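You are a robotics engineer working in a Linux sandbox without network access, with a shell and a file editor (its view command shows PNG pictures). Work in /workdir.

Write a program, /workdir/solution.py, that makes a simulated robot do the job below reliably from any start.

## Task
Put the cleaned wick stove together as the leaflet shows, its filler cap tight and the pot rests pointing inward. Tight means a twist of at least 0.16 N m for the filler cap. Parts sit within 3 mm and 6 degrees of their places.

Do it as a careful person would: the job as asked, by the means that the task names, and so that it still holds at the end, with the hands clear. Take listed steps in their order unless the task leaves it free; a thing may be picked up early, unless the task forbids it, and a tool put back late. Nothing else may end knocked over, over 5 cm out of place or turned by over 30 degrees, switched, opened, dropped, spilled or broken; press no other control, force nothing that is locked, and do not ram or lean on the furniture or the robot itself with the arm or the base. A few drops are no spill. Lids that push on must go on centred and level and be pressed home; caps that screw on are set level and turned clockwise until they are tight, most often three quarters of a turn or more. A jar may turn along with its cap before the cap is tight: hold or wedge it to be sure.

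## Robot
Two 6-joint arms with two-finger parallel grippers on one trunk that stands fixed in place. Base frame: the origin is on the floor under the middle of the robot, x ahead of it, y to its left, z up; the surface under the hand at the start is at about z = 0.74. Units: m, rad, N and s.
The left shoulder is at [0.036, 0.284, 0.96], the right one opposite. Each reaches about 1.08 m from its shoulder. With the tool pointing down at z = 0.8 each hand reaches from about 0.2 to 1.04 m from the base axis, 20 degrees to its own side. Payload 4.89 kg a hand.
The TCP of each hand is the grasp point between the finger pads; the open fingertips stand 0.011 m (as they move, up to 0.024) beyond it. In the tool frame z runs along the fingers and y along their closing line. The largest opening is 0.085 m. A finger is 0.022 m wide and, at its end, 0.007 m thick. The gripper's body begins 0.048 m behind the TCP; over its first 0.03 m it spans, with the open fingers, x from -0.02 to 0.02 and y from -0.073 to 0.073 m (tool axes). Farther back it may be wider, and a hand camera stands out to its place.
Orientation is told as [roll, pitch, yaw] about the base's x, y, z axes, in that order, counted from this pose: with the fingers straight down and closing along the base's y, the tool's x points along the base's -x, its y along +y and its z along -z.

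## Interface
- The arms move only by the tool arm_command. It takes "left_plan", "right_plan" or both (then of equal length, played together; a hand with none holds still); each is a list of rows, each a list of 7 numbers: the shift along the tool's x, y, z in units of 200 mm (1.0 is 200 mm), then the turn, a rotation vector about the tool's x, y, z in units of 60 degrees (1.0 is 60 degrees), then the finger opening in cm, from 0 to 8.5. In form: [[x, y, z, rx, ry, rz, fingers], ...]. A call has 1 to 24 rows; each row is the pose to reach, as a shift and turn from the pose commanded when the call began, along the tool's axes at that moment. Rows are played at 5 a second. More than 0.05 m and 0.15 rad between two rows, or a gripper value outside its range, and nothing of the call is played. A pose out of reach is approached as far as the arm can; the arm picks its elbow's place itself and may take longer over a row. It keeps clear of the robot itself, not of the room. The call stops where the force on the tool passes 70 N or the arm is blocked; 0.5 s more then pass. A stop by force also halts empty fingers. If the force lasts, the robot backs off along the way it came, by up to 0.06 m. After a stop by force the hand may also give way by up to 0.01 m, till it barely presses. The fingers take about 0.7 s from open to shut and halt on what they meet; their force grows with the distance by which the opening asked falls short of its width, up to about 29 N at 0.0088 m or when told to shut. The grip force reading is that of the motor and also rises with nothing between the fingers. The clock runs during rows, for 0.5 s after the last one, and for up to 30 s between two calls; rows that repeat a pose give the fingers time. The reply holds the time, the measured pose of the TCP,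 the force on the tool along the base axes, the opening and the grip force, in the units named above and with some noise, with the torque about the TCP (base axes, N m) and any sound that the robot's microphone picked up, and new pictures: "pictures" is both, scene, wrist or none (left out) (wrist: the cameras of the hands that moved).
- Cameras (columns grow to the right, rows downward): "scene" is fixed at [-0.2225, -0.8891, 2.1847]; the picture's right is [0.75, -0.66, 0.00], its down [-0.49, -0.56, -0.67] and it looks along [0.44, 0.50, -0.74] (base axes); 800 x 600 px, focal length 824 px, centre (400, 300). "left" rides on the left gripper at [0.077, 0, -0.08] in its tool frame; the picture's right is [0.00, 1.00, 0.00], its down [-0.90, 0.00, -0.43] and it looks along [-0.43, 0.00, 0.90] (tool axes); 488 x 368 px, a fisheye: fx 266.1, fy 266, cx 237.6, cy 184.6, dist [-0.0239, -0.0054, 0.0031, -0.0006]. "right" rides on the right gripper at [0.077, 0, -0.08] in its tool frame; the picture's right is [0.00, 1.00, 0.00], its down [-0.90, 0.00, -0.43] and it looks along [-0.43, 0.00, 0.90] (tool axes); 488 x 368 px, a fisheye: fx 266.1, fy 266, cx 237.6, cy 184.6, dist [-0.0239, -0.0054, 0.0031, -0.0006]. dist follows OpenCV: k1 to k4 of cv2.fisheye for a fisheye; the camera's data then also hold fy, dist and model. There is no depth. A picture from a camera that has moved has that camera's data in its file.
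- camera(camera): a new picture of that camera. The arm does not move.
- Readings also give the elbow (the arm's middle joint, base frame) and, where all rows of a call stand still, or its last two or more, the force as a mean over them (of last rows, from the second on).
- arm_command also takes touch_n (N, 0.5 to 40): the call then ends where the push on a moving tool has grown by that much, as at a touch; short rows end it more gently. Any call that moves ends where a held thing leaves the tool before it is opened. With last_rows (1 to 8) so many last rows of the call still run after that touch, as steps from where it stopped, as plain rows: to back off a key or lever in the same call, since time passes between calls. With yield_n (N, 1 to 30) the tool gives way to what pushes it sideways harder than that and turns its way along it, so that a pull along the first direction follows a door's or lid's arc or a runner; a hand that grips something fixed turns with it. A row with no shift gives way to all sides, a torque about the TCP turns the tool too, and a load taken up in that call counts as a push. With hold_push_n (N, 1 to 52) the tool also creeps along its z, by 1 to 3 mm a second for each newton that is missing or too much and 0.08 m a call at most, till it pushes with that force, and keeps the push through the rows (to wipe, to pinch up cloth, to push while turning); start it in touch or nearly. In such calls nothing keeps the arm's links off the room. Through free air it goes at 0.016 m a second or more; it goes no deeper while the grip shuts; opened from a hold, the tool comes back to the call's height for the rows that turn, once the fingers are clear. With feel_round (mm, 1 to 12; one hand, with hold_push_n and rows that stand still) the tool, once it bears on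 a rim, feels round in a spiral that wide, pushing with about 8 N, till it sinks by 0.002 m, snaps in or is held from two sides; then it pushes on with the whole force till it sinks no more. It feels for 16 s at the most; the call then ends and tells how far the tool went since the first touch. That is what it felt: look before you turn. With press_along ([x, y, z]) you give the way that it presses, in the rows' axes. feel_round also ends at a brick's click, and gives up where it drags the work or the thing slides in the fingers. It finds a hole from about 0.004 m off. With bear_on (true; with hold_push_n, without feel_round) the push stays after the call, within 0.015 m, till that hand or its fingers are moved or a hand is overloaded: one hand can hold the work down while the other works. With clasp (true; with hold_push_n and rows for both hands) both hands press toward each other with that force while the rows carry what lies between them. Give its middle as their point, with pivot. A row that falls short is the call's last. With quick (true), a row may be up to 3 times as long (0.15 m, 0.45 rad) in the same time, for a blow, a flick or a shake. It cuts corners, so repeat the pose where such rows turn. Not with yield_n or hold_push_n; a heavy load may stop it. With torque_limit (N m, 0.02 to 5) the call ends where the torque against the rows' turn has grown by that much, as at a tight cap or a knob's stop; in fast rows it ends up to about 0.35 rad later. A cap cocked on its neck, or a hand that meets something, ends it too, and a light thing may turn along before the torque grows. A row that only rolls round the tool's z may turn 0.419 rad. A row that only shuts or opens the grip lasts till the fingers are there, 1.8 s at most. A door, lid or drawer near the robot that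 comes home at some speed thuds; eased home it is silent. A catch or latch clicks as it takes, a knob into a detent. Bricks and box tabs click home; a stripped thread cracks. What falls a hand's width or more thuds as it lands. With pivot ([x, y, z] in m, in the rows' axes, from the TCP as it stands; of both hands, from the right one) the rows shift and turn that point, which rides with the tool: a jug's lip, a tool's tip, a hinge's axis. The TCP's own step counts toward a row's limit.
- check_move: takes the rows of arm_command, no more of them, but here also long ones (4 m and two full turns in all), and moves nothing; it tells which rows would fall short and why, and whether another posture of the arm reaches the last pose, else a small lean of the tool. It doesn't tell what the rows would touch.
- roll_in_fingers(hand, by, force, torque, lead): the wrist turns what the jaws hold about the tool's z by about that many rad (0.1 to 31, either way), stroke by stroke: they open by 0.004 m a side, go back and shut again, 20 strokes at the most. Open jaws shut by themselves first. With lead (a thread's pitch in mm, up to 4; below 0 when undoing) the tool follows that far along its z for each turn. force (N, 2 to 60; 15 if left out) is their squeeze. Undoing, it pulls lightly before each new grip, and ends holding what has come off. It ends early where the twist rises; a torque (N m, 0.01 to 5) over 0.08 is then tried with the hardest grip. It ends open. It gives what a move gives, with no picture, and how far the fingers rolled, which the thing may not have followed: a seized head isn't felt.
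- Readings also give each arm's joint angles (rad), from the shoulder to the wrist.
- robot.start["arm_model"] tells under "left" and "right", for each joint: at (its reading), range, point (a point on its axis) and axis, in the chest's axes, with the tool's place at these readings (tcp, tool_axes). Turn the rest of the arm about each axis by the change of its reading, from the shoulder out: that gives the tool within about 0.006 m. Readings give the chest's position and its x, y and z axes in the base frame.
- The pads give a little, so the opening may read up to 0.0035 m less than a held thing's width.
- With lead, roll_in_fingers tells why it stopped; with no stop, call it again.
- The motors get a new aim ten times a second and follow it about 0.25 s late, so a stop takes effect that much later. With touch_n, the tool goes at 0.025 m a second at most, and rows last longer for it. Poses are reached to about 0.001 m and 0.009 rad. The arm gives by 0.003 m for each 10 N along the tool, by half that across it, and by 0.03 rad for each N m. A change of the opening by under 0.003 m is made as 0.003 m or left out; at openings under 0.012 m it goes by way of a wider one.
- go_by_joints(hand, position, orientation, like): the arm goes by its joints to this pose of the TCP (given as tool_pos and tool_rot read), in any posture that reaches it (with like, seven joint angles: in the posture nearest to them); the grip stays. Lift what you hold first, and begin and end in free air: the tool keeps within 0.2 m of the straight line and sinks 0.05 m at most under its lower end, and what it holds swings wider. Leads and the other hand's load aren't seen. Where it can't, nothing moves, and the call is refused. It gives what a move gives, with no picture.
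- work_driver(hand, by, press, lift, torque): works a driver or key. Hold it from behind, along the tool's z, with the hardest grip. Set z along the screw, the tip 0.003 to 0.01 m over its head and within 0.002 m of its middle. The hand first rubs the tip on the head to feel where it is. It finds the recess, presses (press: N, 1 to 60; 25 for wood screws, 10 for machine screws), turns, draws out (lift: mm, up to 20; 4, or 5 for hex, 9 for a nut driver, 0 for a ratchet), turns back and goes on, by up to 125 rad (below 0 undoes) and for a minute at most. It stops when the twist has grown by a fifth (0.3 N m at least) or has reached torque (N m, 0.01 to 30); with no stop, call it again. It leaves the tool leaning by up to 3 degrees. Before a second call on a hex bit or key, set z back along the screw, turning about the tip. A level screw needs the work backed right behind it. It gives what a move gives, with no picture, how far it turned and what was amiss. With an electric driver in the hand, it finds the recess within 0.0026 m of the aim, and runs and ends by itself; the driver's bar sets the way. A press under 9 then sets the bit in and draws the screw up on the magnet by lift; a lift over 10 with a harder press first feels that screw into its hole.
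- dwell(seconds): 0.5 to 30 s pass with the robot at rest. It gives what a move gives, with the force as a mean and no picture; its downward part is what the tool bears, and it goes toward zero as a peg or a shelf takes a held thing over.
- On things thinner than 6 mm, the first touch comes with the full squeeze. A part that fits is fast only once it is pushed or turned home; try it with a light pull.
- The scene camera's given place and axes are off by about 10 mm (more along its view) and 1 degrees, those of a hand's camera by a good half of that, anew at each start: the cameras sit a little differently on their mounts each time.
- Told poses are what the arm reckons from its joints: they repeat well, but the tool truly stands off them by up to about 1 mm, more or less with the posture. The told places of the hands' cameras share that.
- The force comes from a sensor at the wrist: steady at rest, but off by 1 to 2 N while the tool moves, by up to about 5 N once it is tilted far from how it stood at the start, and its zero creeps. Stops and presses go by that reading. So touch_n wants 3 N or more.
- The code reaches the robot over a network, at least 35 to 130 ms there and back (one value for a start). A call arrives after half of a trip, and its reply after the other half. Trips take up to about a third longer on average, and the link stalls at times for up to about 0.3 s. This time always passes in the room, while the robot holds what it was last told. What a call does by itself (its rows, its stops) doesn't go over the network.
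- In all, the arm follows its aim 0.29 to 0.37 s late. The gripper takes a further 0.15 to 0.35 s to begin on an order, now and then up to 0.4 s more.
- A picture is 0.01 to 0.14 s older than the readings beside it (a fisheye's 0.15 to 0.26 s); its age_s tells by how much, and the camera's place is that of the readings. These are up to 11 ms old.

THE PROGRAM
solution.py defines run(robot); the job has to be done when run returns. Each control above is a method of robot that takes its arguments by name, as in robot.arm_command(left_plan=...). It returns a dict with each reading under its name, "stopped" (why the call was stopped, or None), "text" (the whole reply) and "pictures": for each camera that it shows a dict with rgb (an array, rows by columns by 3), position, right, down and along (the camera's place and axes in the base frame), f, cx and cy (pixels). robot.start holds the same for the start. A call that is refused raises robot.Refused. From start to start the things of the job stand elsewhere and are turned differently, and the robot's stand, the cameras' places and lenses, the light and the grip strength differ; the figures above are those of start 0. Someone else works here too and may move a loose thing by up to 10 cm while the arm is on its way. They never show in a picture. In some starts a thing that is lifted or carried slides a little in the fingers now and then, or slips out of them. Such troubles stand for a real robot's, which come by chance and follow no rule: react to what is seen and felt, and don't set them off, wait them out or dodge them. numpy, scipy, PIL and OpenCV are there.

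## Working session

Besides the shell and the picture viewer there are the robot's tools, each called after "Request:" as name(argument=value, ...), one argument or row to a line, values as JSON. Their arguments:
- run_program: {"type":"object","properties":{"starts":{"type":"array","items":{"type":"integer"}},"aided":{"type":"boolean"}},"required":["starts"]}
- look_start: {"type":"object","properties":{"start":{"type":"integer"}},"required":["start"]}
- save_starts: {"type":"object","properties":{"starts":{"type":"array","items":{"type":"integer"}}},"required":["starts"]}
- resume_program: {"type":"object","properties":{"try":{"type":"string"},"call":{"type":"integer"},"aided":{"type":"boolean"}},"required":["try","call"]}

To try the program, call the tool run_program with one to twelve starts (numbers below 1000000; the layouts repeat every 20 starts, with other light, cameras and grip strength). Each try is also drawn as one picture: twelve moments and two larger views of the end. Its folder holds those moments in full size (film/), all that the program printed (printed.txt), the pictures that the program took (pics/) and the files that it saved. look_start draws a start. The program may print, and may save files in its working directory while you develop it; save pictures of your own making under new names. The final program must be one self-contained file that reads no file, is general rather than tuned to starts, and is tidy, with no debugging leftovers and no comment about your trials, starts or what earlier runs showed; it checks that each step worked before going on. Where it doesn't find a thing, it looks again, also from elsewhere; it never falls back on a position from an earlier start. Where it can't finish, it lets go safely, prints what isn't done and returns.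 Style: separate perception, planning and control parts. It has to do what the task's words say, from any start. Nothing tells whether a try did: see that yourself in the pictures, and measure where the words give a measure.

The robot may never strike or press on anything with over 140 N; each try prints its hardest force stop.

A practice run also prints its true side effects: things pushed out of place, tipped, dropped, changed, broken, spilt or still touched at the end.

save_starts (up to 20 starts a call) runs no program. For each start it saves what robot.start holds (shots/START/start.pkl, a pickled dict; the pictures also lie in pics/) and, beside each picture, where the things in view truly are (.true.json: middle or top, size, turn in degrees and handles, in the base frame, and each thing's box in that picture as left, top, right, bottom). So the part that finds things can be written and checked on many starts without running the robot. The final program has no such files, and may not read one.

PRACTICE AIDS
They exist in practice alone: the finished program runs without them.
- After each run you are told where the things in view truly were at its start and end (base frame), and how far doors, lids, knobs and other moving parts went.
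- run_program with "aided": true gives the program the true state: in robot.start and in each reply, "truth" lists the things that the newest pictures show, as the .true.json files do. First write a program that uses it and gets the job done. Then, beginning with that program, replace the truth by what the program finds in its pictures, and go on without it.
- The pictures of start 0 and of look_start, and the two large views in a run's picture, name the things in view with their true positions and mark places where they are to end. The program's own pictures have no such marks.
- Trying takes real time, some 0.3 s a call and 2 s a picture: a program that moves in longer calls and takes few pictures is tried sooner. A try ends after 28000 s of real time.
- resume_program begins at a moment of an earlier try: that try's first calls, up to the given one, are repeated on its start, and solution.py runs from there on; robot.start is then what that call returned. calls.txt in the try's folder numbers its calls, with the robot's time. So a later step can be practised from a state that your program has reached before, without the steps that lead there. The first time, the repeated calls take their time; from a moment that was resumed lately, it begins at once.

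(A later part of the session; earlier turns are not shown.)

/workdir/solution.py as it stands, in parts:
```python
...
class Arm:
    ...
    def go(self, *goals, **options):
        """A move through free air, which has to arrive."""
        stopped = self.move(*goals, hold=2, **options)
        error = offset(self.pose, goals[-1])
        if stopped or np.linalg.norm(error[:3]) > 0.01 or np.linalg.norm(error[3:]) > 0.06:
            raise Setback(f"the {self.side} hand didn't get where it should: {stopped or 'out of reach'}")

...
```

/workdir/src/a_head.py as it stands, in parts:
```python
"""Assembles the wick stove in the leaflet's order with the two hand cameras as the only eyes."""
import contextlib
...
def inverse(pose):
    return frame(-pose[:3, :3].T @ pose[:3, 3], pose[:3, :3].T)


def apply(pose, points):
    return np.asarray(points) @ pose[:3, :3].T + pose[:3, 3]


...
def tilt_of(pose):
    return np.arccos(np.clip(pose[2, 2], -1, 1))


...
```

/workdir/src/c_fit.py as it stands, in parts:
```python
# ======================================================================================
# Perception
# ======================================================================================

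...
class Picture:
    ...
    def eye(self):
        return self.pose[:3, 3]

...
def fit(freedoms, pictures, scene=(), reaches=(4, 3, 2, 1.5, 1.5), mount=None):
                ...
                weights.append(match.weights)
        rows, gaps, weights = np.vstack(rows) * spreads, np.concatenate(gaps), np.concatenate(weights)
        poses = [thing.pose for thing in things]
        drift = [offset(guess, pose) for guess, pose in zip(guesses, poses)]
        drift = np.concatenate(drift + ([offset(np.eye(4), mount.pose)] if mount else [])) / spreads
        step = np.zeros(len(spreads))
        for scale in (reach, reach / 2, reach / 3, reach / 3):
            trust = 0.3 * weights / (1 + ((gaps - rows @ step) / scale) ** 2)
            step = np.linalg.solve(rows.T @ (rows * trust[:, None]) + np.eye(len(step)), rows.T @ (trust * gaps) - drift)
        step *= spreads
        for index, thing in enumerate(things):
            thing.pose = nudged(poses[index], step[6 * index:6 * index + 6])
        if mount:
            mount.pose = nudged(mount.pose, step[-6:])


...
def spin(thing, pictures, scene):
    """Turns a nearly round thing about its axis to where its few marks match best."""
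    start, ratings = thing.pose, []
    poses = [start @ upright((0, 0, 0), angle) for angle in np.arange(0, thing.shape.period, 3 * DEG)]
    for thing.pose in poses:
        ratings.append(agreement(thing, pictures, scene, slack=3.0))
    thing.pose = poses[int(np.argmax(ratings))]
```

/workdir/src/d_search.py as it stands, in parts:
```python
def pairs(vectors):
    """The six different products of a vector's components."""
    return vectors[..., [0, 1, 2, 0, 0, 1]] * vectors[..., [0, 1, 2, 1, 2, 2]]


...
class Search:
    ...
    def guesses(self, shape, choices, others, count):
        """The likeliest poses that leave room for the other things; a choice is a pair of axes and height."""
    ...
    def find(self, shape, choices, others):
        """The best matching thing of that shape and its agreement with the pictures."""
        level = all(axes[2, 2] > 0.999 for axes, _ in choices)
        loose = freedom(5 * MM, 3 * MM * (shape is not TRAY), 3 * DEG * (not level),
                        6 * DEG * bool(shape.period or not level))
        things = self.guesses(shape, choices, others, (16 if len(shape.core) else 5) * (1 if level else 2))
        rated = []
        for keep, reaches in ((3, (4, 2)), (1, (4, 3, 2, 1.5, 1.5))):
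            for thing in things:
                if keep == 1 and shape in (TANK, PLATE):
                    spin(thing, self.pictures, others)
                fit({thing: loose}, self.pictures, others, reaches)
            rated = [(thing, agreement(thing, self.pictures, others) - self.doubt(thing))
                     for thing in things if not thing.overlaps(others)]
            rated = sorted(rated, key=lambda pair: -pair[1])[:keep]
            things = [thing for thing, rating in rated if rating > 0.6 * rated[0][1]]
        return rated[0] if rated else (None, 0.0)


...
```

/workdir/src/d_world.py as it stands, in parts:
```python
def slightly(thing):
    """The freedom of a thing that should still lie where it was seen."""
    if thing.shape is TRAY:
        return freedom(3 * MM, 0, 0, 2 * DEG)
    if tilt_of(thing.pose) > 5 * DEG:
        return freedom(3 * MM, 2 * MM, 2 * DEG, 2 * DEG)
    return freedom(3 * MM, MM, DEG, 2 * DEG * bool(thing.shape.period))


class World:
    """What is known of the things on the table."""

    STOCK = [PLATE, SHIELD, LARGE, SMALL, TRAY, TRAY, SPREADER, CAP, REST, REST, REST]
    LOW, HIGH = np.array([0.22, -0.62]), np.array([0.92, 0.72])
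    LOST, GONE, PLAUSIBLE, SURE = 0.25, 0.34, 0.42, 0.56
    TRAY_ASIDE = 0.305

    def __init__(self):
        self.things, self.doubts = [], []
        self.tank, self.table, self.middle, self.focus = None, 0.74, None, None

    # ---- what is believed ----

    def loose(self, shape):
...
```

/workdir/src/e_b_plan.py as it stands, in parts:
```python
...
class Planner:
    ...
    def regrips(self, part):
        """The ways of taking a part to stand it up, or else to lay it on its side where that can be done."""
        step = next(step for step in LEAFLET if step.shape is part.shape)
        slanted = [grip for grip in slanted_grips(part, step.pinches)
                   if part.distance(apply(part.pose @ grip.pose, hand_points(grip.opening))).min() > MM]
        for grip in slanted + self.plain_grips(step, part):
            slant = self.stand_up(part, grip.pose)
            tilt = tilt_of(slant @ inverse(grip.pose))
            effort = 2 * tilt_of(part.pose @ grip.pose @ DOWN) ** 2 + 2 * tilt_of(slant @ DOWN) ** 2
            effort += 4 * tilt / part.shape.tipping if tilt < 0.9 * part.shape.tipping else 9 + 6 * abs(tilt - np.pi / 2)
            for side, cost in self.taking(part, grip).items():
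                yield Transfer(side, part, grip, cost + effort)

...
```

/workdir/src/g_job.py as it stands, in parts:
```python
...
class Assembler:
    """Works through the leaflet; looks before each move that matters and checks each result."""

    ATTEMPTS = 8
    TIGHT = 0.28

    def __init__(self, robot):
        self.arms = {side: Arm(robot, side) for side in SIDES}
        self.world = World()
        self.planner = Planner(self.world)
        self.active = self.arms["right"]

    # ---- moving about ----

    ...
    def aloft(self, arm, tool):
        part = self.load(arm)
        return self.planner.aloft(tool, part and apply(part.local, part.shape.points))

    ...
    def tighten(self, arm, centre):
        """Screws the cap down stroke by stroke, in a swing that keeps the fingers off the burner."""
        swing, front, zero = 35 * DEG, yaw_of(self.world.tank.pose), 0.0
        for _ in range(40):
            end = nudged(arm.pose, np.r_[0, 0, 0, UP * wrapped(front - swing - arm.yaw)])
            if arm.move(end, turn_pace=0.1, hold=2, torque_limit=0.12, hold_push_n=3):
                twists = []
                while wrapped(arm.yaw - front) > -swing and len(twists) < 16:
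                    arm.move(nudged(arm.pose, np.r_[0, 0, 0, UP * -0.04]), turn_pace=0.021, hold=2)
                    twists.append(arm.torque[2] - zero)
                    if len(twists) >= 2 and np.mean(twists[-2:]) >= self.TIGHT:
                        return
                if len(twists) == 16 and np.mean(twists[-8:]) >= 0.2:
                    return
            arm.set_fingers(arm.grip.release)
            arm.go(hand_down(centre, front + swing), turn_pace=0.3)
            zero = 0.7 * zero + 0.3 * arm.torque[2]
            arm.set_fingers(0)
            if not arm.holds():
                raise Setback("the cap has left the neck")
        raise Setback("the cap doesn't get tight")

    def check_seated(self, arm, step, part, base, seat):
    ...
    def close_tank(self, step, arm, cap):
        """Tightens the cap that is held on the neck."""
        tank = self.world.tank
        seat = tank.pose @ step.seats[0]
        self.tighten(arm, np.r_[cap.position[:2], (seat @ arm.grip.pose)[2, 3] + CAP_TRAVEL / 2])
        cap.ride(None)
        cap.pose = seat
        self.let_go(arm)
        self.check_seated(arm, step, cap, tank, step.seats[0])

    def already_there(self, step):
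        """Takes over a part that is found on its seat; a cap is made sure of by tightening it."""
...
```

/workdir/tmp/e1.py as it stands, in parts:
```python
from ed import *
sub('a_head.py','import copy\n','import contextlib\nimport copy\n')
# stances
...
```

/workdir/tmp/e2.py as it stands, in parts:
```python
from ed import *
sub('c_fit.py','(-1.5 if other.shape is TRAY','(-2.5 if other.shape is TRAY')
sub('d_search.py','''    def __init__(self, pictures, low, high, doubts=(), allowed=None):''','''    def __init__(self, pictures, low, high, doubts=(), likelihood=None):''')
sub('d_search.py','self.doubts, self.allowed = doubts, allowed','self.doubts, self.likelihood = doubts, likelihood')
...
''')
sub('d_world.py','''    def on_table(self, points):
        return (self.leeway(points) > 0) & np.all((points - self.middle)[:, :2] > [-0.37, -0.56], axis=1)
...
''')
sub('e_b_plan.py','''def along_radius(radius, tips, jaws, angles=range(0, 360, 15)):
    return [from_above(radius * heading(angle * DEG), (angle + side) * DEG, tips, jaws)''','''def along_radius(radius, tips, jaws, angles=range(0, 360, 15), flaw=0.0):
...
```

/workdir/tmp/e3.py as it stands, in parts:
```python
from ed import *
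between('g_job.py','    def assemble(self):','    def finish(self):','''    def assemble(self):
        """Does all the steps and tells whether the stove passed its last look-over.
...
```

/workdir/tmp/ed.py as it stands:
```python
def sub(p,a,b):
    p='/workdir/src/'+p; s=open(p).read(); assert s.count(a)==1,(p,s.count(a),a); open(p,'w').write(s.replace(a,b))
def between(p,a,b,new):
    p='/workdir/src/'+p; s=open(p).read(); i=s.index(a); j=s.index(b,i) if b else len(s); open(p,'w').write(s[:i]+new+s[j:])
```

```bash
cd /workdir/tmp && cat > e4.py <<'E'
from ed import *
BAR='# '+'='*86+'\n'
sub('a_head.py','"""Assembles the wick stove in the leaflet\'s order with the two hand cameras as the only eyes."""','''"""Puts the wick stove together in the leaflet's order.

Perception fits edge models of the parts to the pictures of the two hand cameras, which are
calibrated on the bare tank. Planning chooses a hand, a grip and a seat for each part, or a spot
on which to stand it up first. Control lowers the parts by feel, tightens the cap by its twist,
checks each result in a picture, and takes stock anew after any setback.
"""''')
sub('c_fit.py','# Perception\n','# Perception: matching shapes with pictures\n')
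sub('d_search.py','def pairs(vectors):',BAR+'# Perception: finding things\n'+BAR+'\ndef pairs(vectors):')
sub('d_world.py','def slightly(thing):',BAR+'# Perception: keeping track of the table\n'+BAR+'\ndef slightly(thing):')
sub('c_fit.py','''            step = np.linalg.solve(rows.T @ (rows * trust[:, None]) + np.eye(len(step)), rows.T @ (trust * gaps) - drift)
''','''            stiffness = rows.T @ (rows * trust[:, None]) + np.eye(len(step))
            step = np.linalg.solve(stiffness, rows.T @ (trust * gaps) - drift)
''')
sub('c_fit.py','''    for thing.pose in poses:
        ratings''','''    for pose in poses:
        thing.pose = pose
        ratings''')
sub('e_b_plan.py','''            tilt = tilt_of(slant @ inverse(grip.pose))
''','''            tilt, tipping = tilt_of(slant @ inverse(grip.pose)), part.shape.tipping
''')
sub('e_b_plan.py','''4 * tilt / part.shape.tipping if tilt < 0.9 * part.shape.tipping else''','''4 * tilt / tipping if tilt < 0.9 * tipping else''')
sub('g_job.py','part and apply(part.local, part.shape.points))','apply(part.local, part.shape.points) if part else None)')
sub('d_world.py','''    """What is known of the things on the table."""
''','''    """What is known of the things on the table.

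    Doubts are the places at which things were sought in vain; the focus is where a part was last let go.
    LOST to SURE are rising grades of a thing's agreement with the pictures.
    """
''')
sub('d_search.py','''        things = self.guesses(shape, choices, others, (16 if len(shape.core) else 5) * (1 if level else 2))
''','''        count = (16 if len(shape.core) else 5) * (1 if level else 2)
        things = self.guesses(shape, choices, others, count)
''')
E
python3 e4.py; cat > final.sh <<'E'
#!/bin/bash
cd /workdir; cat src/[a-x]_*.py > solution.py; awk 'length>120{print FILENAME":"FNR": "length}' src/*.py
python3 - <<'P'
import solution,dis,builtins,types
def walk(c):
    yield c
    for k in c.co_consts:
        if isinstance(k,types.CodeType): yield from walk(k)
src=open('solution.py').read()
bad={i.argval for c in walk(compile(src,'s','exec')) for i in dis.get_instructions(c) if i.opname=='LOAD_GLOBAL' and not hasattr(solution,i.argval) and not hasattr(builtins,i.argval)}
print('undefined',bad,'| lines',src.count('\n'),'| triple blanks',src.count('\n\n\n\n'))
P
E
./final.sh; cd ..; grep -n -B3 "^# ====" solution.py | grep -v "====\|^--" | grep -E "[a-z]" | cut -c1-90
```

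```text
undefined set() | lines 1699 | triple blanks 0
19-UP = np.array([0.0, 0.0, 1.0])
23-# Geometry
138-        return np.linalg.norm(np.maximum(outside, 0), axis=1) + np.minimum(outside.max
142-# The parts and the hand
289-    return bodies
293-# Perception: matching shapes with pictures
530-    thing.pose = poses[int(np.argmax(ratings))]
534-# Perception: finding things
663-    return tank
667-# Perception: keeping track of the table
854-                self.things.append(thing)
858-# Planning: hand poses and paths
933-    return frame(point - axes @ (CAMERA_PLACE + distance * CAMERA_AXIS), axes)
937-# Planning: the steps, their grips and their seats
1026-            yield Grip(inverse(part.pose) @ frame(tips - finger_reach(jaws[1] * MM) *
1030-# Planning: who carries what, and where to
1200-        return detour if detour and (not best or detour.cost < best.cost - 2) else be
1204-# Control: one arm
1295-        return Picture(data, self.mount, self.pose, self.opening)
1299-# Control: the job
```

Request:
run_program(
  starts=[112,113,114,115,116,117,118,119,120,121,122,123],
)

```text
start 112: the program ran to its end; ended at 662 s after 336 calls; force stops 0; side effects: none; picture: runs/024_start112/film.png
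truly, at the start (base frame, m): stove tank middle [0.629, -0.02, 0.842], turned -93.0 degrees; small burner sleeve middle [0.533, -0.22, 0.784], turned 180.0 degrees; large burner sleeve middle [0.665, -0.238, 0.784], turned 180.0 degrees; flame spreader middle [0.356, -0.268, 0.753], turned 174.0 degrees; heat shield middle [0.675, -0.385, 0.783], turned -109.0 degrees; top plate middle [0.623, 0.313, 0.752], turned -83.0 degrees; pot rest middle [0.535, 0.173, 0.757], turned -1.0 degrees; pot rest middle [0.617, 0.172, 0.757], turned -1.0 degrees; pot rest middle [0.699, 0.17, 0.757], turned -1.0 degrees; filler cap middle [0.547, -0.397, 0.752], turned -27.0 degrees; orange tray middle [0.615, -0.32, 0.747], turned -90.0 degrees; brown tray middle [0.62, 0.279, 0.747], turned -91.0 degrees; stove leaflet middle [0.919, 0.326, 0.873], turned -91.0 degrees
truly, at the end (base frame, m): stove tank middle [0.629, -0.02, 0.842], turned -93.0 degrees; small burner sleeve middle [0.629, -0.019, 0.89], turned 162.0 degrees; large burner sleeve middle [0.629, -0.018, 0.89], turned -138.0 degrees; flame spreader middle [0.63, -0.02, 0.936], turned 171.0 degrees; heat shield middle [0.629, -0.02, 0.889], turned -98.0 degrees; top plate middle [0.624, -0.03, 0.94], turned 147.0 degrees; pot rest middle [0.658, -0.075, 0.948], turned -64.0 degrees; pot rest middle [0.569, -0.017, 0.948], turned 177.0 degrees; pot rest middle [0.664, 0.03, 0.948], turned 57.0 degrees; filler cap middle [0.528, -0.014, 0.82], turned -12.0 degrees
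The stove is put together.

start 113: the program ran to its end; ended at 687 s after 356 calls; force stops 0; side effects: none; picture: runs/024_start113/film.png
truly, at the start (base frame, m): stove tank middle [0.654, -0.006, 0.842], turned -93.0 degrees; small burner sleeve middle [0.598, -0.218, 0.784], turned -176.0 degrees; large burner sleeve middle [0.731, -0.227, 0.784], turned -176.0 degrees; flame spreader middle [0.447, -0.284, 0.753], turned 60.0 degrees; heat shield middle [0.736, -0.371, 0.783], turned -176.0 degrees; top plate middle [0.667, 0.323, 0.752], turned -82.0 degrees; pot rest middle [0.581, 0.182, 0.757], turned 0.0 degrees; pot rest middle [0.663, 0.182, 0.757], turned 0.0 degrees; pot rest middle [0.745, 0.182, 0.757], turned 0.0 degrees; filler cap middle [0.623, -0.403, 0.752], turned -61.0 degrees; brown tray middle [0.665, 0.29, 0.747], turned -90.0 degrees; stove leaflet middle [0.93, 0.344, 0.873], turned -93.0 degrees; orange tray middle [0.687, -0.312, 0.747], turned -86.0 degrees
truly, at the end (base frame, m): stove tank middle [0.654, -0.006, 0.842], turned -93.0 degrees; small burner sleeve middle [0.654, -0.005, 0.89], turned -175.0 degrees; large burner sleeve middle [0.654, -0.005, 0.89], turned -129.0 degrees; flame spreader middle [0.655, -0.006, 0.936], turned 57.0 degrees; heat shield middle [0.655, -0.006, 0.889], turned -166.0 degrees; top plate middle [0.648, -0.015, 0.94], turned 147.0 degrees; pot rest middle [0.592, -0.005, 0.948], turned 177.0 degrees; pot rest middle [0.682, -0.061, 0.948], turned -63.0 degrees; pot rest middle [0.687, 0.046, 0.948], turned 57.0 degrees; filler cap middle [0.553, -0.001, 0.82], turned -63.0 degrees
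Setback: the pot rest isn't where it was.
The stove is put together.

start 114: the program ran to its end; ended at 747 s after 361 calls; force stops 0; side effects: none; picture: runs/024_start114/film.png
truly, at the start (base frame, m): stove tank middle [0.618, 0.132, 0.842], turned -88.0 degrees; small burner sleeve middle [0.537, -0.066, 0.784], turned 178.0 degrees; large burner sleeve middle [0.668, -0.09, 0.784], turned 178.0 degrees; flame spreader middle [0.529, -0.197, 0.757], turned -90.0 degrees; heat shield middle [0.657, -0.233, 0.783], turned 178.0 degrees; top plate middle [0.614, 0.464, 0.752], turned -81.0 degrees; pot rest middle [0.53, 0.321, 0.757], turned 1.0 degrees; pot rest middle [0.612, 0.322, 0.757], turned 1.0 degrees; pot rest middle [0.694, 0.323, 0.757], turned 1.0 degrees; filler cap middle [0.545, -0.296, 0.752], turned -36.0 degrees; orange tray middle [0.615, -0.17, 0.747], turned -92.0 degrees; brown tray middle [0.613, 0.43, 0.747], turned -89.0 degrees; stove leaflet middle [0.897, 0.382, 0.873], turned -87.0 degrees
truly, at the end (base frame, m): stove tank middle [0.617, 0.132, 0.842], turned -88.0 degrees; small burner sleeve middle [0.618, 0.132, 0.89], turned -135.0 degrees; large burner sleeve middle [0.617, 0.132, 0.89], turned 177.0 degrees; flame spreader middle [0.618, 0.133, 0.936], turned -76.0 degrees; heat shield middle [0.617, 0.132, 0.889], turned 180.0 degrees; top plate middle [0.628, 0.132, 0.94], turned -88.0 degrees; pot rest middle [0.647, 0.186, 0.948], turned 62.0 degrees; pot rest middle [0.557, 0.129, 0.948], turned -178.0 degrees; pot rest middle [0.651, 0.079, 0.948], turned -58.0 degrees; filler cap middle [0.517, 0.129, 0.82], turned 52.0 degrees
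The stove is put together.

start 115: the program ran to its end; ended at 739 s after 355 calls; force stops 0; side effects: none; picture: runs/024_start115/film.png
truly, at the start (base frame, m): stove tank middle [0.722, 0.121, 0.842], turned -91.0 degrees; small burner sleeve middle [0.633, -0.07, 0.784], turned 180.0 degrees; large burner sleeve middle [0.765, -0.088, 0.784], turned 180.0 degrees; flame spreader middle [0.548, -0.119, 0.753], turned -175.0 degrees; heat shield middle [0.76, -0.232, 0.783], turned 180.0 degrees; top plate middle [0.717, 0.48, 0.752], turned -85.0 degrees; pot rest middle [0.624, 0.343, 0.757], turned -3.0 degrees; pot rest middle [0.706, 0.339, 0.757], turned -3.0 degrees; pot rest middle [0.788, 0.335, 0.757], turned -3.0 degrees; filler cap middle [0.625, -0.275, 0.752], turned 180.0 degrees; brown tray middle [0.713, 0.447, 0.747], turned -93.0 degrees; orange tray middle [0.715, -0.17, 0.747], turned -90.0 degrees; stove leaflet middle [0.996, 0.325, 0.873], turned -90.0 degrees
truly, at the end (base frame, m): stove tank middle [0.722, 0.122, 0.842], turned -91.0 degrees; small burner sleeve middle [0.723, 0.121, 0.89], turned -137.0 degrees; large burner sleeve middle [0.722, 0.122, 0.89], turned 149.0 degrees; flame spreader middle [0.723, 0.121, 0.936], turned -176.0 degrees; heat shield middle [0.722, 0.121, 0.889], turned -168.0 degrees; top plate middle [0.716, 0.113, 0.94], turned 149.0 degrees; pot rest middle [0.754, 0.175, 0.948], turned 59.0 degrees; pot rest middle [0.751, 0.069, 0.948], turned -60.0 degrees; pot rest middle [0.66, 0.123, 0.948], turned 179.0 degrees; filler cap middle [0.621, 0.124, 0.82], turned 35.0 degrees
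The stove is put together.

start 116: the program ran to its end; ended at 715 s after 355 calls; force stops 0; side effects: none; picture: runs/024_start116/film.png
truly, at the start (base frame, m): stove tank middle [0.626, 0.092, 0.842], turned -89.0 degrees; small burner sleeve middle [0.533, -0.12, 0.784], turned 180.0 degrees; large burner sleeve middle [0.665, -0.138, 0.784], turned 180.0 degrees; flame spreader middle [0.412, -0.128, 0.753], turned 113.0 degrees; heat shield middle [0.66, -0.282, 0.783], turned 180.0 degrees; top plate middle [0.621, 0.431, 0.752], turned -86.0 degrees; pot rest middle [0.525, 0.296, 0.757], turned -4.0 degrees; pot rest middle [0.606, 0.29, 0.757], turned -4.0 degrees; pot rest middle [0.688, 0.284, 0.757], turned -4.0 degrees; filler cap middle [0.559, -0.298, 0.752], turned -69.0 degrees; stove leaflet middle [0.9, 0.359, 0.873], turned -85.0 degrees; orange tray middle [0.615, -0.22, 0.747], turned -90.0 degrees; brown tray middle [0.616, 0.398, 0.747], turned -94.0 degrees
truly, at the end (base frame, m): stove tank middle [0.626, 0.093, 0.842], turned -90.0 degrees; small burner sleeve middle [0.626, 0.094, 0.89], turned -135.0 degrees; large burner sleeve middle [0.626, 0.095, 0.89], turned 135.0 degrees; flame spreader middle [0.627, 0.093, 0.936], turned 158.0 degrees; heat shield middle [0.625, 0.093, 0.889], turned -180.0 degrees; top plate middle [0.636, 0.093, 0.94], turned -90.0 degrees; pot rest middle [0.658, 0.04, 0.948], turned -59.0 degrees; pot rest middle [0.656, 0.146, 0.948], turned 61.0 degrees; pot rest middle [0.565, 0.093, 0.948], turned -179.0 degrees; filler cap middle [0.525, 0.093, 0.82], turned -84.0 degrees
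The stove is put together.

start 117: the program ran to its end; ended at 733 s after 356 calls; force stops 0; side effects: none; picture: runs/024_start117/film.png
truly, at the start (base frame, m): stove tank middle [0.665, 0.032, 0.842], turned -88.0 degrees; small burner sleeve middle [0.587, -0.168, 0.784], turned 180.0 degrees; large burner sleeve middle [0.719, -0.187, 0.784], turned 180.0 degrees; flame spreader middle [0.432, -0.181, 0.753], turned -166.0 degrees; heat shield middle [0.713, -0.331, 0.783], turned 180.0 degrees; top plate middle [0.672, 0.382, 0.752], turned -82.0 degrees; pot rest middle [0.585, 0.241, 0.757], turned 0.0 degrees; pot rest middle [0.667, 0.241, 0.757], turned 0.0 degrees; pot rest middle [0.749, 0.241, 0.757], turned 0.0 degrees; filler cap middle [0.593, -0.346, 0.752], turned -63.0 degrees; brown tray middle [0.669, 0.349, 0.747], turned -90.0 degrees; orange tray middle [0.668, -0.269, 0.747], turned -90.0 degrees; stove leaflet middle [0.949, 0.306, 0.873], turned -90.0 degrees
truly, at the end (base frame, m): stove tank middle [0.665, 0.032, 0.842], turned -88.0 degrees; small burner sleeve middle [0.665, 0.033, 0.89], turned 167.0 degrees; large burner sleeve middle [0.665, 0.034, 0.89], turned -134.0 degrees; flame spreader middle [0.666, 0.032, 0.936], turned -119.0 degrees; heat shield middle [0.664, 0.032, 0.889], turned -167.0 degrees; top plate middle [0.66, 0.022, 0.94], turned 152.0 degrees; pot rest middle [0.603, 0.03, 0.948], turned -178.0 degrees; pot rest middle [0.697, -0.021, 0.948], turned -58.0 degrees; pot rest middle [0.694, 0.087, 0.948], turned 61.0 degrees; filler cap middle [0.564, 0.029, 0.82], turned -62.0 degrees
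The stove is put together.

start 118: the program ran to its end; ended at 718 s after 346 calls; force stops 0; side effects: none; picture: runs/024_start118/film.png
truly, at the start (base frame, m): stove tank middle [0.605, 0.085, 0.842], turned -87.0 degrees; small burner sleeve middle [0.533, -0.12, 0.784], turned 180.0 degrees; large burner sleeve middle [0.665, -0.138, 0.784], turned 180.0 degrees; flame spreader middle [0.531, -0.245, 0.757], turned 5.0 degrees; heat shield middle [0.66, -0.282, 0.783], turned 180.0 degrees; top plate middle [0.617, 0.424, 0.752], turned -83.0 degrees; pot rest middle [0.528, 0.284, 0.757], turned -1.0 degrees; pot rest middle [0.61, 0.283, 0.757], turned -1.0 degrees; pot rest middle [0.692, 0.281, 0.757], turned -1.0 degrees; filler cap middle [0.525, -0.325, 0.752], turned 180.0 degrees; orange tray middle [0.615, -0.22, 0.747], turned -90.0 degrees; brown tray middle [0.614, 0.391, 0.747], turned -91.0 degrees; stove leaflet middle [0.891, 0.373, 0.873], turned -93.0 degrees
truly, at the end (base frame, m): stove tank middle [0.604, 0.086, 0.842], turned -88.0 degrees; small burner sleeve middle [0.604, 0.087, 0.89], turned -138.0 degrees; large burner sleeve middle [0.604, 0.088, 0.89], turned 137.0 degrees; flame spreader middle [0.605, 0.086, 0.936], turned 7.0 degrees; heat shield middle [0.604, 0.086, 0.889], turned -179.0 degrees; top plate middle [0.615, 0.087, 0.94], turned -88.0 degrees; pot rest middle [0.634, 0.141, 0.948], turned 63.0 degrees; pot rest middle [0.544, 0.084, 0.948], turned -178.0 degrees; pot rest middle [0.638, 0.035, 0.948], turned -57.0 degrees; filler cap middle [0.503, 0.082, 0.82], turned -130.0 degrees
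The stove is put together.

start 119: the program ran to its end; ended at 691 s after 337 calls; force stops 0; side effects: none; picture: runs/024_start119/film.png
truly, at the start (base frame, m): stove tank middle [0.605, 0.087, 0.842], turned -93.0 degrees; small burner sleeve middle [0.533, -0.12, 0.784], turned 180.0 degrees; large burner sleeve middle [0.665, -0.138, 0.784], turned 180.0 degrees; flame spreader middle [0.538, -0.256, 0.757], turned -17.0 degrees; heat shield middle [0.66, -0.282, 0.783], turned 180.0 degrees; top plate middle [0.617, 0.423, 0.752], turned -82.0 degrees; pot rest middle [0.531, 0.282, 0.757], turned 0.0 degrees; pot rest middle [0.613, 0.282, 0.757], turned 0.0 degrees; pot rest middle [0.695, 0.282, 0.757], turned 0.0 degrees; filler cap middle [0.525, -0.325, 0.752], turned 180.0 degrees; orange tray middle [0.615, -0.22, 0.747], turned -90.0 degrees; brown tray middle [0.615, 0.39, 0.747], turned -90.0 degrees; stove leaflet middle [0.899, 0.447, 0.873], turned -84.0 degrees
truly, at the end (base frame, m): stove tank middle [0.604, 0.087, 0.842], turned -93.0 degrees; small burner sleeve middle [0.604, 0.088, 0.89], turned -133.0 degrees; large burner sleeve middle [0.605, 0.088, 0.89], turned 134.0 degrees; flame spreader middle [0.605, 0.087, 0.936], turned -19.0 degrees; heat shield middle [0.604, 0.087, 0.889], turned 178.0 degrees; top plate middle [0.615, 0.086, 0.94], turned -93.0 degrees; pot rest middle [0.639, 0.138, 0.948], turned 57.0 degrees; pot rest middle [0.543, 0.09, 0.948], turned 176.0 degrees; pot rest middle [0.632, 0.031, 0.948], turned -62.0 degrees; filler cap middle [0.503, 0.092, 0.82], turned -138.0 degrees
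The stove is put together.

start 120: the program ran to its end; ended at 688 s after 331 calls; force stops 0; side effects: none; picture: runs/024_start120/film.png
truly, at the start (base frame, m): stove tank middle [0.611, -0.013, 0.842], turned -90.0 degrees; small burner sleeve middle [0.533, -0.22, 0.784], turned 180.0 degrees; large burner sleeve middle [0.665, -0.238, 0.784], turned 180.0 degrees; flame spreader middle [0.394, -0.27, 0.753], turned -114.0 degrees; heat shield middle [0.66, -0.382, 0.783], turned 180.0 degrees; top plate middle [0.615, 0.329, 0.752], turned -80.0 degrees; pot rest middle [0.534, 0.185, 0.757], turned 2.0 degrees; pot rest middle [0.615, 0.188, 0.757], turned 2.0 degrees; pot rest middle [0.697, 0.19, 0.757], turned 2.0 degrees; filler cap middle [0.525, -0.425, 0.752], turned 180.0 degrees; brown tray middle [0.614, 0.296, 0.747], turned -88.0 degrees; orange tray middle [0.615, -0.32, 0.747], turned -90.0 degrees
truly, at the end (base frame, m): stove tank middle [0.611, -0.013, 0.842], turned -90.0 degrees; small burner sleeve middle [0.611, -0.014, 0.89], turned 166.0 degrees; large burner sleeve middle [0.611, -0.012, 0.89], turned 169.0 degrees; flame spreader middle [0.612, -0.013, 0.936], turned -118.0 degrees; heat shield middle [0.61, -0.012, 0.889], turned -169.0 degrees; top plate middle [0.606, -0.022, 0.94], turned 150.0 degrees; pot rest middle [0.642, -0.065, 0.948], turned -60.0 degrees; pot rest middle [0.55, -0.013, 0.948], turned -180.0 degrees; pot rest middle [0.642, 0.041, 0.948], turned 60.0 degrees; filler cap middle [0.51, -0.013, 0.82], turned -130.0 degrees
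The stove is put together.

start 121: the program ran to its end; ended at 717 s after 353 calls; force stops 0; side effects: none; picture: runs/024_start121/film.png
truly, at the start (base frame, m): stove tank middle [0.678, 0.176, 0.842], turned -89.0 degrees; small burner sleeve middle [0.583, -0.02, 0.784], turned -180.0 degrees; large burner sleeve middle [0.715, -0.038, 0.784], turned -180.0 degrees; flame spreader middle [0.469, -0.062, 0.753], turned -87.0 degrees; heat shield middle [0.71, -0.182, 0.783], turned -180.0 degrees; top plate middle [0.67, 0.525, 0.752], turned -86.0 degrees; pot rest middle [0.574, 0.39, 0.757], turned -4.0 degrees; pot rest middle [0.656, 0.384, 0.757], turned -4.0 degrees; pot rest middle [0.738, 0.379, 0.757], turned -4.0 degrees; filler cap middle [0.59, -0.204, 0.752], turned -163.0 degrees; brown tray middle [0.665, 0.492, 0.747], turned -94.0 degrees; orange tray middle [0.665, -0.12, 0.747], turned -90.0 degrees
truly, at the end (base frame, m): stove tank middle [0.678, 0.176, 0.842], turned -89.0 degrees; small burner sleeve middle [0.679, 0.176, 0.89], turned -134.0 degrees; large burner sleeve middle [0.678, 0.178, 0.89], turned 178.0 degrees; flame spreader middle [0.679, 0.176, 0.936], turned -56.0 degrees; heat shield middle [0.678, 0.177, 0.889], turned -179.0 degrees; top plate middle [0.689, 0.177, 0.94], turned -89.0 degrees; pot rest middle [0.616, 0.175, 0.948], turned -180.0 degrees; pot rest middle [0.708, 0.23, 0.948], turned 60.0 degrees; pot rest middle [0.711, 0.124, 0.948], turned -59.0 degrees; filler cap middle [0.577, 0.174, 0.82], turned 174.0 degrees
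Setback: the large burner sleeve isn't where it was.
The stove is put together.

start 122: the program ran to its end; ended at 725 s after 341 calls; force stops 0; side effects: none; picture: runs/024_start122/film.png
truly, at the start (base frame, m): stove tank middle [0.654, 0.086, 0.842], turned -95.0 degrees; small burner sleeve middle [0.583, -0.12, 0.784], turned -180.0 degrees; large burner sleeve middle [0.715, -0.138, 0.784], turned -180.0 degrees; flame spreader middle [0.467, -0.178, 0.753], turned -94.0 degrees; heat shield middle [0.71, -0.282, 0.783], turned -180.0 degrees; top plate middle [0.667, 0.423, 0.752], turned -82.0 degrees; pot rest middle [0.581, 0.282, 0.757], turned 0.0 degrees; pot rest middle [0.663, 0.282, 0.757], turned 0.0 degrees; pot rest middle [0.745, 0.282, 0.757], turned 0.0 degrees; filler cap middle [0.602, -0.331, 0.752], turned -165.0 degrees; brown tray middle [0.665, 0.39, 0.747], turned -90.0 degrees; stove leaflet middle [0.925, 0.37, 0.873], turned -93.0 degrees; orange tray middle [0.665, -0.22, 0.747], turned -90.0 degrees
truly, at the end (base frame, m): stove tank middle [0.654, 0.087, 0.842], turned -95.0 degrees; small burner sleeve middle [0.654, 0.088, 0.89], turned -152.0 degrees; large burner sleeve middle [0.654, 0.089, 0.89], turned -141.0 degrees; flame spreader middle [0.655, 0.087, 0.936], turned -54.0 degrees; heat shield middle [0.653, 0.087, 0.889], turned 174.0 degrees; top plate middle [0.664, 0.086, 0.94], turned -95.0 degrees; pot rest middle [0.68, 0.03, 0.948], turned -65.0 degrees; pot rest middle [0.593, 0.092, 0.948], turned 174.0 degrees; pot rest middle [0.69, 0.138, 0.948], turned 54.0 degrees; filler cap middle [0.553, 0.096, 0.82], turned 136.0 degrees
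The stove is put together.

start 123: the program ran to its end; ended at 677 s after 335 calls; force stops 0; side effects: none; picture: runs/024_start123/film.png
truly, at the start (base frame, m): stove tank middle [0.612, 0.088, 0.842], turned -88.0 degrees; small burner sleeve middle [0.533, -0.12, 0.784], turned 180.0 degrees; large burner sleeve middle [0.665, -0.138, 0.784], turned 180.0 degrees; flame spreader middle [0.354, -0.147, 0.753], turned 68.0 degrees; heat shield middle [0.66, -0.282, 0.783], turned 180.0 degrees; top plate middle [0.622, 0.42, 0.752], turned -83.0 degrees; pot rest middle [0.533, 0.281, 0.757], turned -1.0 degrees; pot rest middle [0.615, 0.279, 0.757], turned -1.0 degrees; pot rest middle [0.697, 0.277, 0.757], turned -1.0 degrees; filler cap middle [0.525, -0.325, 0.752], turned 180.0 degrees; orange tray middle [0.615, -0.22, 0.747], turned -90.0 degrees; brown tray middle [0.619, 0.387, 0.747], turned -91.0 degrees
truly, at the end (base frame, m): stove tank middle [0.612, 0.087, 0.842], turned -88.0 degrees; small burner sleeve middle [0.612, 0.089, 0.89], turned -133.0 degrees; large burner sleeve middle [0.613, 0.089, 0.89], turned 139.0 degrees; flame spreader middle [0.613, 0.087, 0.936], turned 115.0 degrees; heat shield middle [0.611, 0.088, 0.889], turned -176.0 degrees; top plate middle [0.623, 0.088, 0.94], turned -88.0 degrees; pot rest middle [0.551, 0.085, 0.948], turned -178.0 degrees; pot rest middle [0.642, 0.142, 0.948], turned 62.0 degrees; pot rest middle [0.645, 0.036, 0.948], turned -57.0 degrees; filler cap middle [0.511, 0.083, 0.82], turned -128.0 degrees
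The stove is put together.
```

```bash
cd /workdir && cp solution.py solution_v5.py; ls runs/024_start112 | head; sed -n '100,102p' runs/024_start112/calls.txt | cut -c1-400; cat tmp/chk.py | head -30
```

```text
calls.txt
film
film.png
pics
printed.txt
solution.py
100 226.4 s arm_command
101 228.4 s arm_command
102 230.0 s arm_command
# digest of a batch from the notes: chk.py RUN
import sys,glob,re
for d in sorted(glob.glob(f'/workdir/runs/{int(sys.argv[1]):03d}_start*'),key=lambda d:int(d.split('start')[1])):
    try: N=open(d+'/notes.txt').read().split('\n')
    except FileNotFoundError: print(d,'no notes'); continue
    gaps=[l.split(' gap ')[1].split() for l in N if ' gap ' in l]
    seat=[float(l.split()[-1]) for l in N if re.search(r'p\d+ seated',l)]
    tw=[l.split(' twist ')[1].split()[0] for l in N if ' twist ' in l]
    print(d.split('start')[1],'gaps',' '.join(f'{float(g[-1]):.1f}' for g in gaps),'| seated min',min(seat,default=0),'| twist',' '.join(tw[-4:]))
    for l in N:
        if 'SETBACK' in l or 'heard' in l or 'left the tool' in l: print('    ',re.sub(' +',' ',l)[:170])
```

View /workdir/runs/024_start121/film.png

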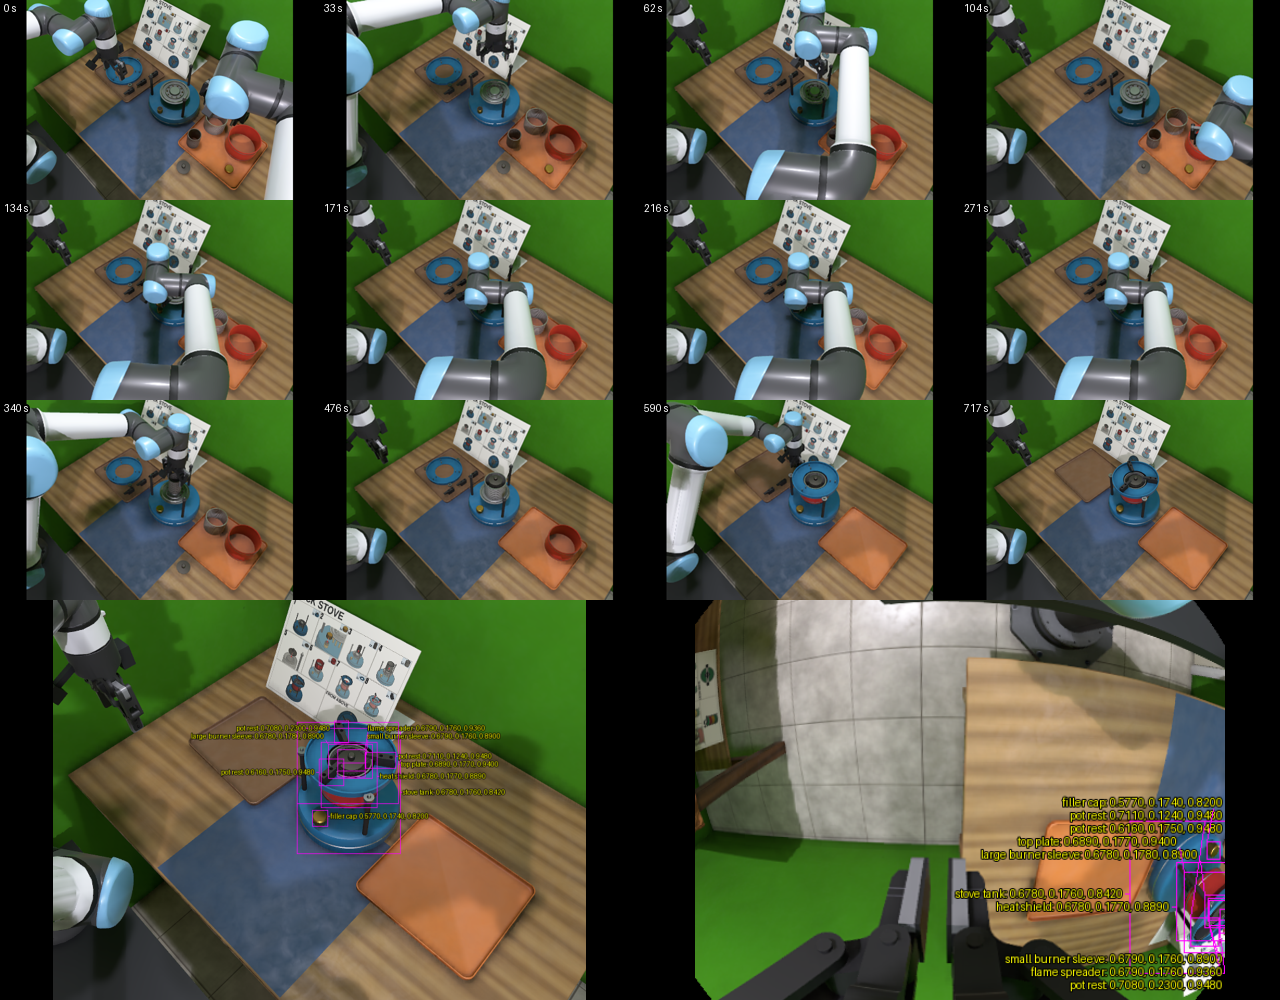

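```bash
cd /workdir/tmp && cat > e5.py <<'E'
from ed import *
sub('g_job.py','''        """Screws the cap down stroke by stroke, in a swing that keeps the fingers off the burner."""''','''        """Screws the cap down stroke by stroke, in a swing that keeps the fingers off the burner; gives its twist.

        The twist is read at rest. Where the fingers slide round the cap short of TIGHT, a steady FIRM will do.
        """''')
sub('g_job.py','''>= self.TIGHT:
                        return
                if len(twists) == 16 and np.mean(twists[-8:]) >= 0.2:
                    return
''','''>= self.TIGHT:
                        return np.mean(twists[-2:])
                if len(twists) == 16 and np.mean(twists[-8:]) >= self.FIRM:
                    return np.mean(twists[-8:])
''')
sub('g_job.py','    TIGHT = 0.28\n','    FIRM, TIGHT = 0.2, 0.28\n')
sub('g_job.py','''        self.tighten(arm, np.r_[cap''','''        twist = self.tighten(arm, np.r_[cap''')
sub('g_job.py','''        self.check_seated(arm, step, cap, tank, step.seats[0])
''','''        self.check_seated(arm, step, cap, tank, step.seats[0])
        print(f"The filler cap is tight at {twist:.2f} N m.")
''')
E
python3 e5.py && ./final.sh
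```

```text
undefined set() | lines 1703 | triple blanks 0
```

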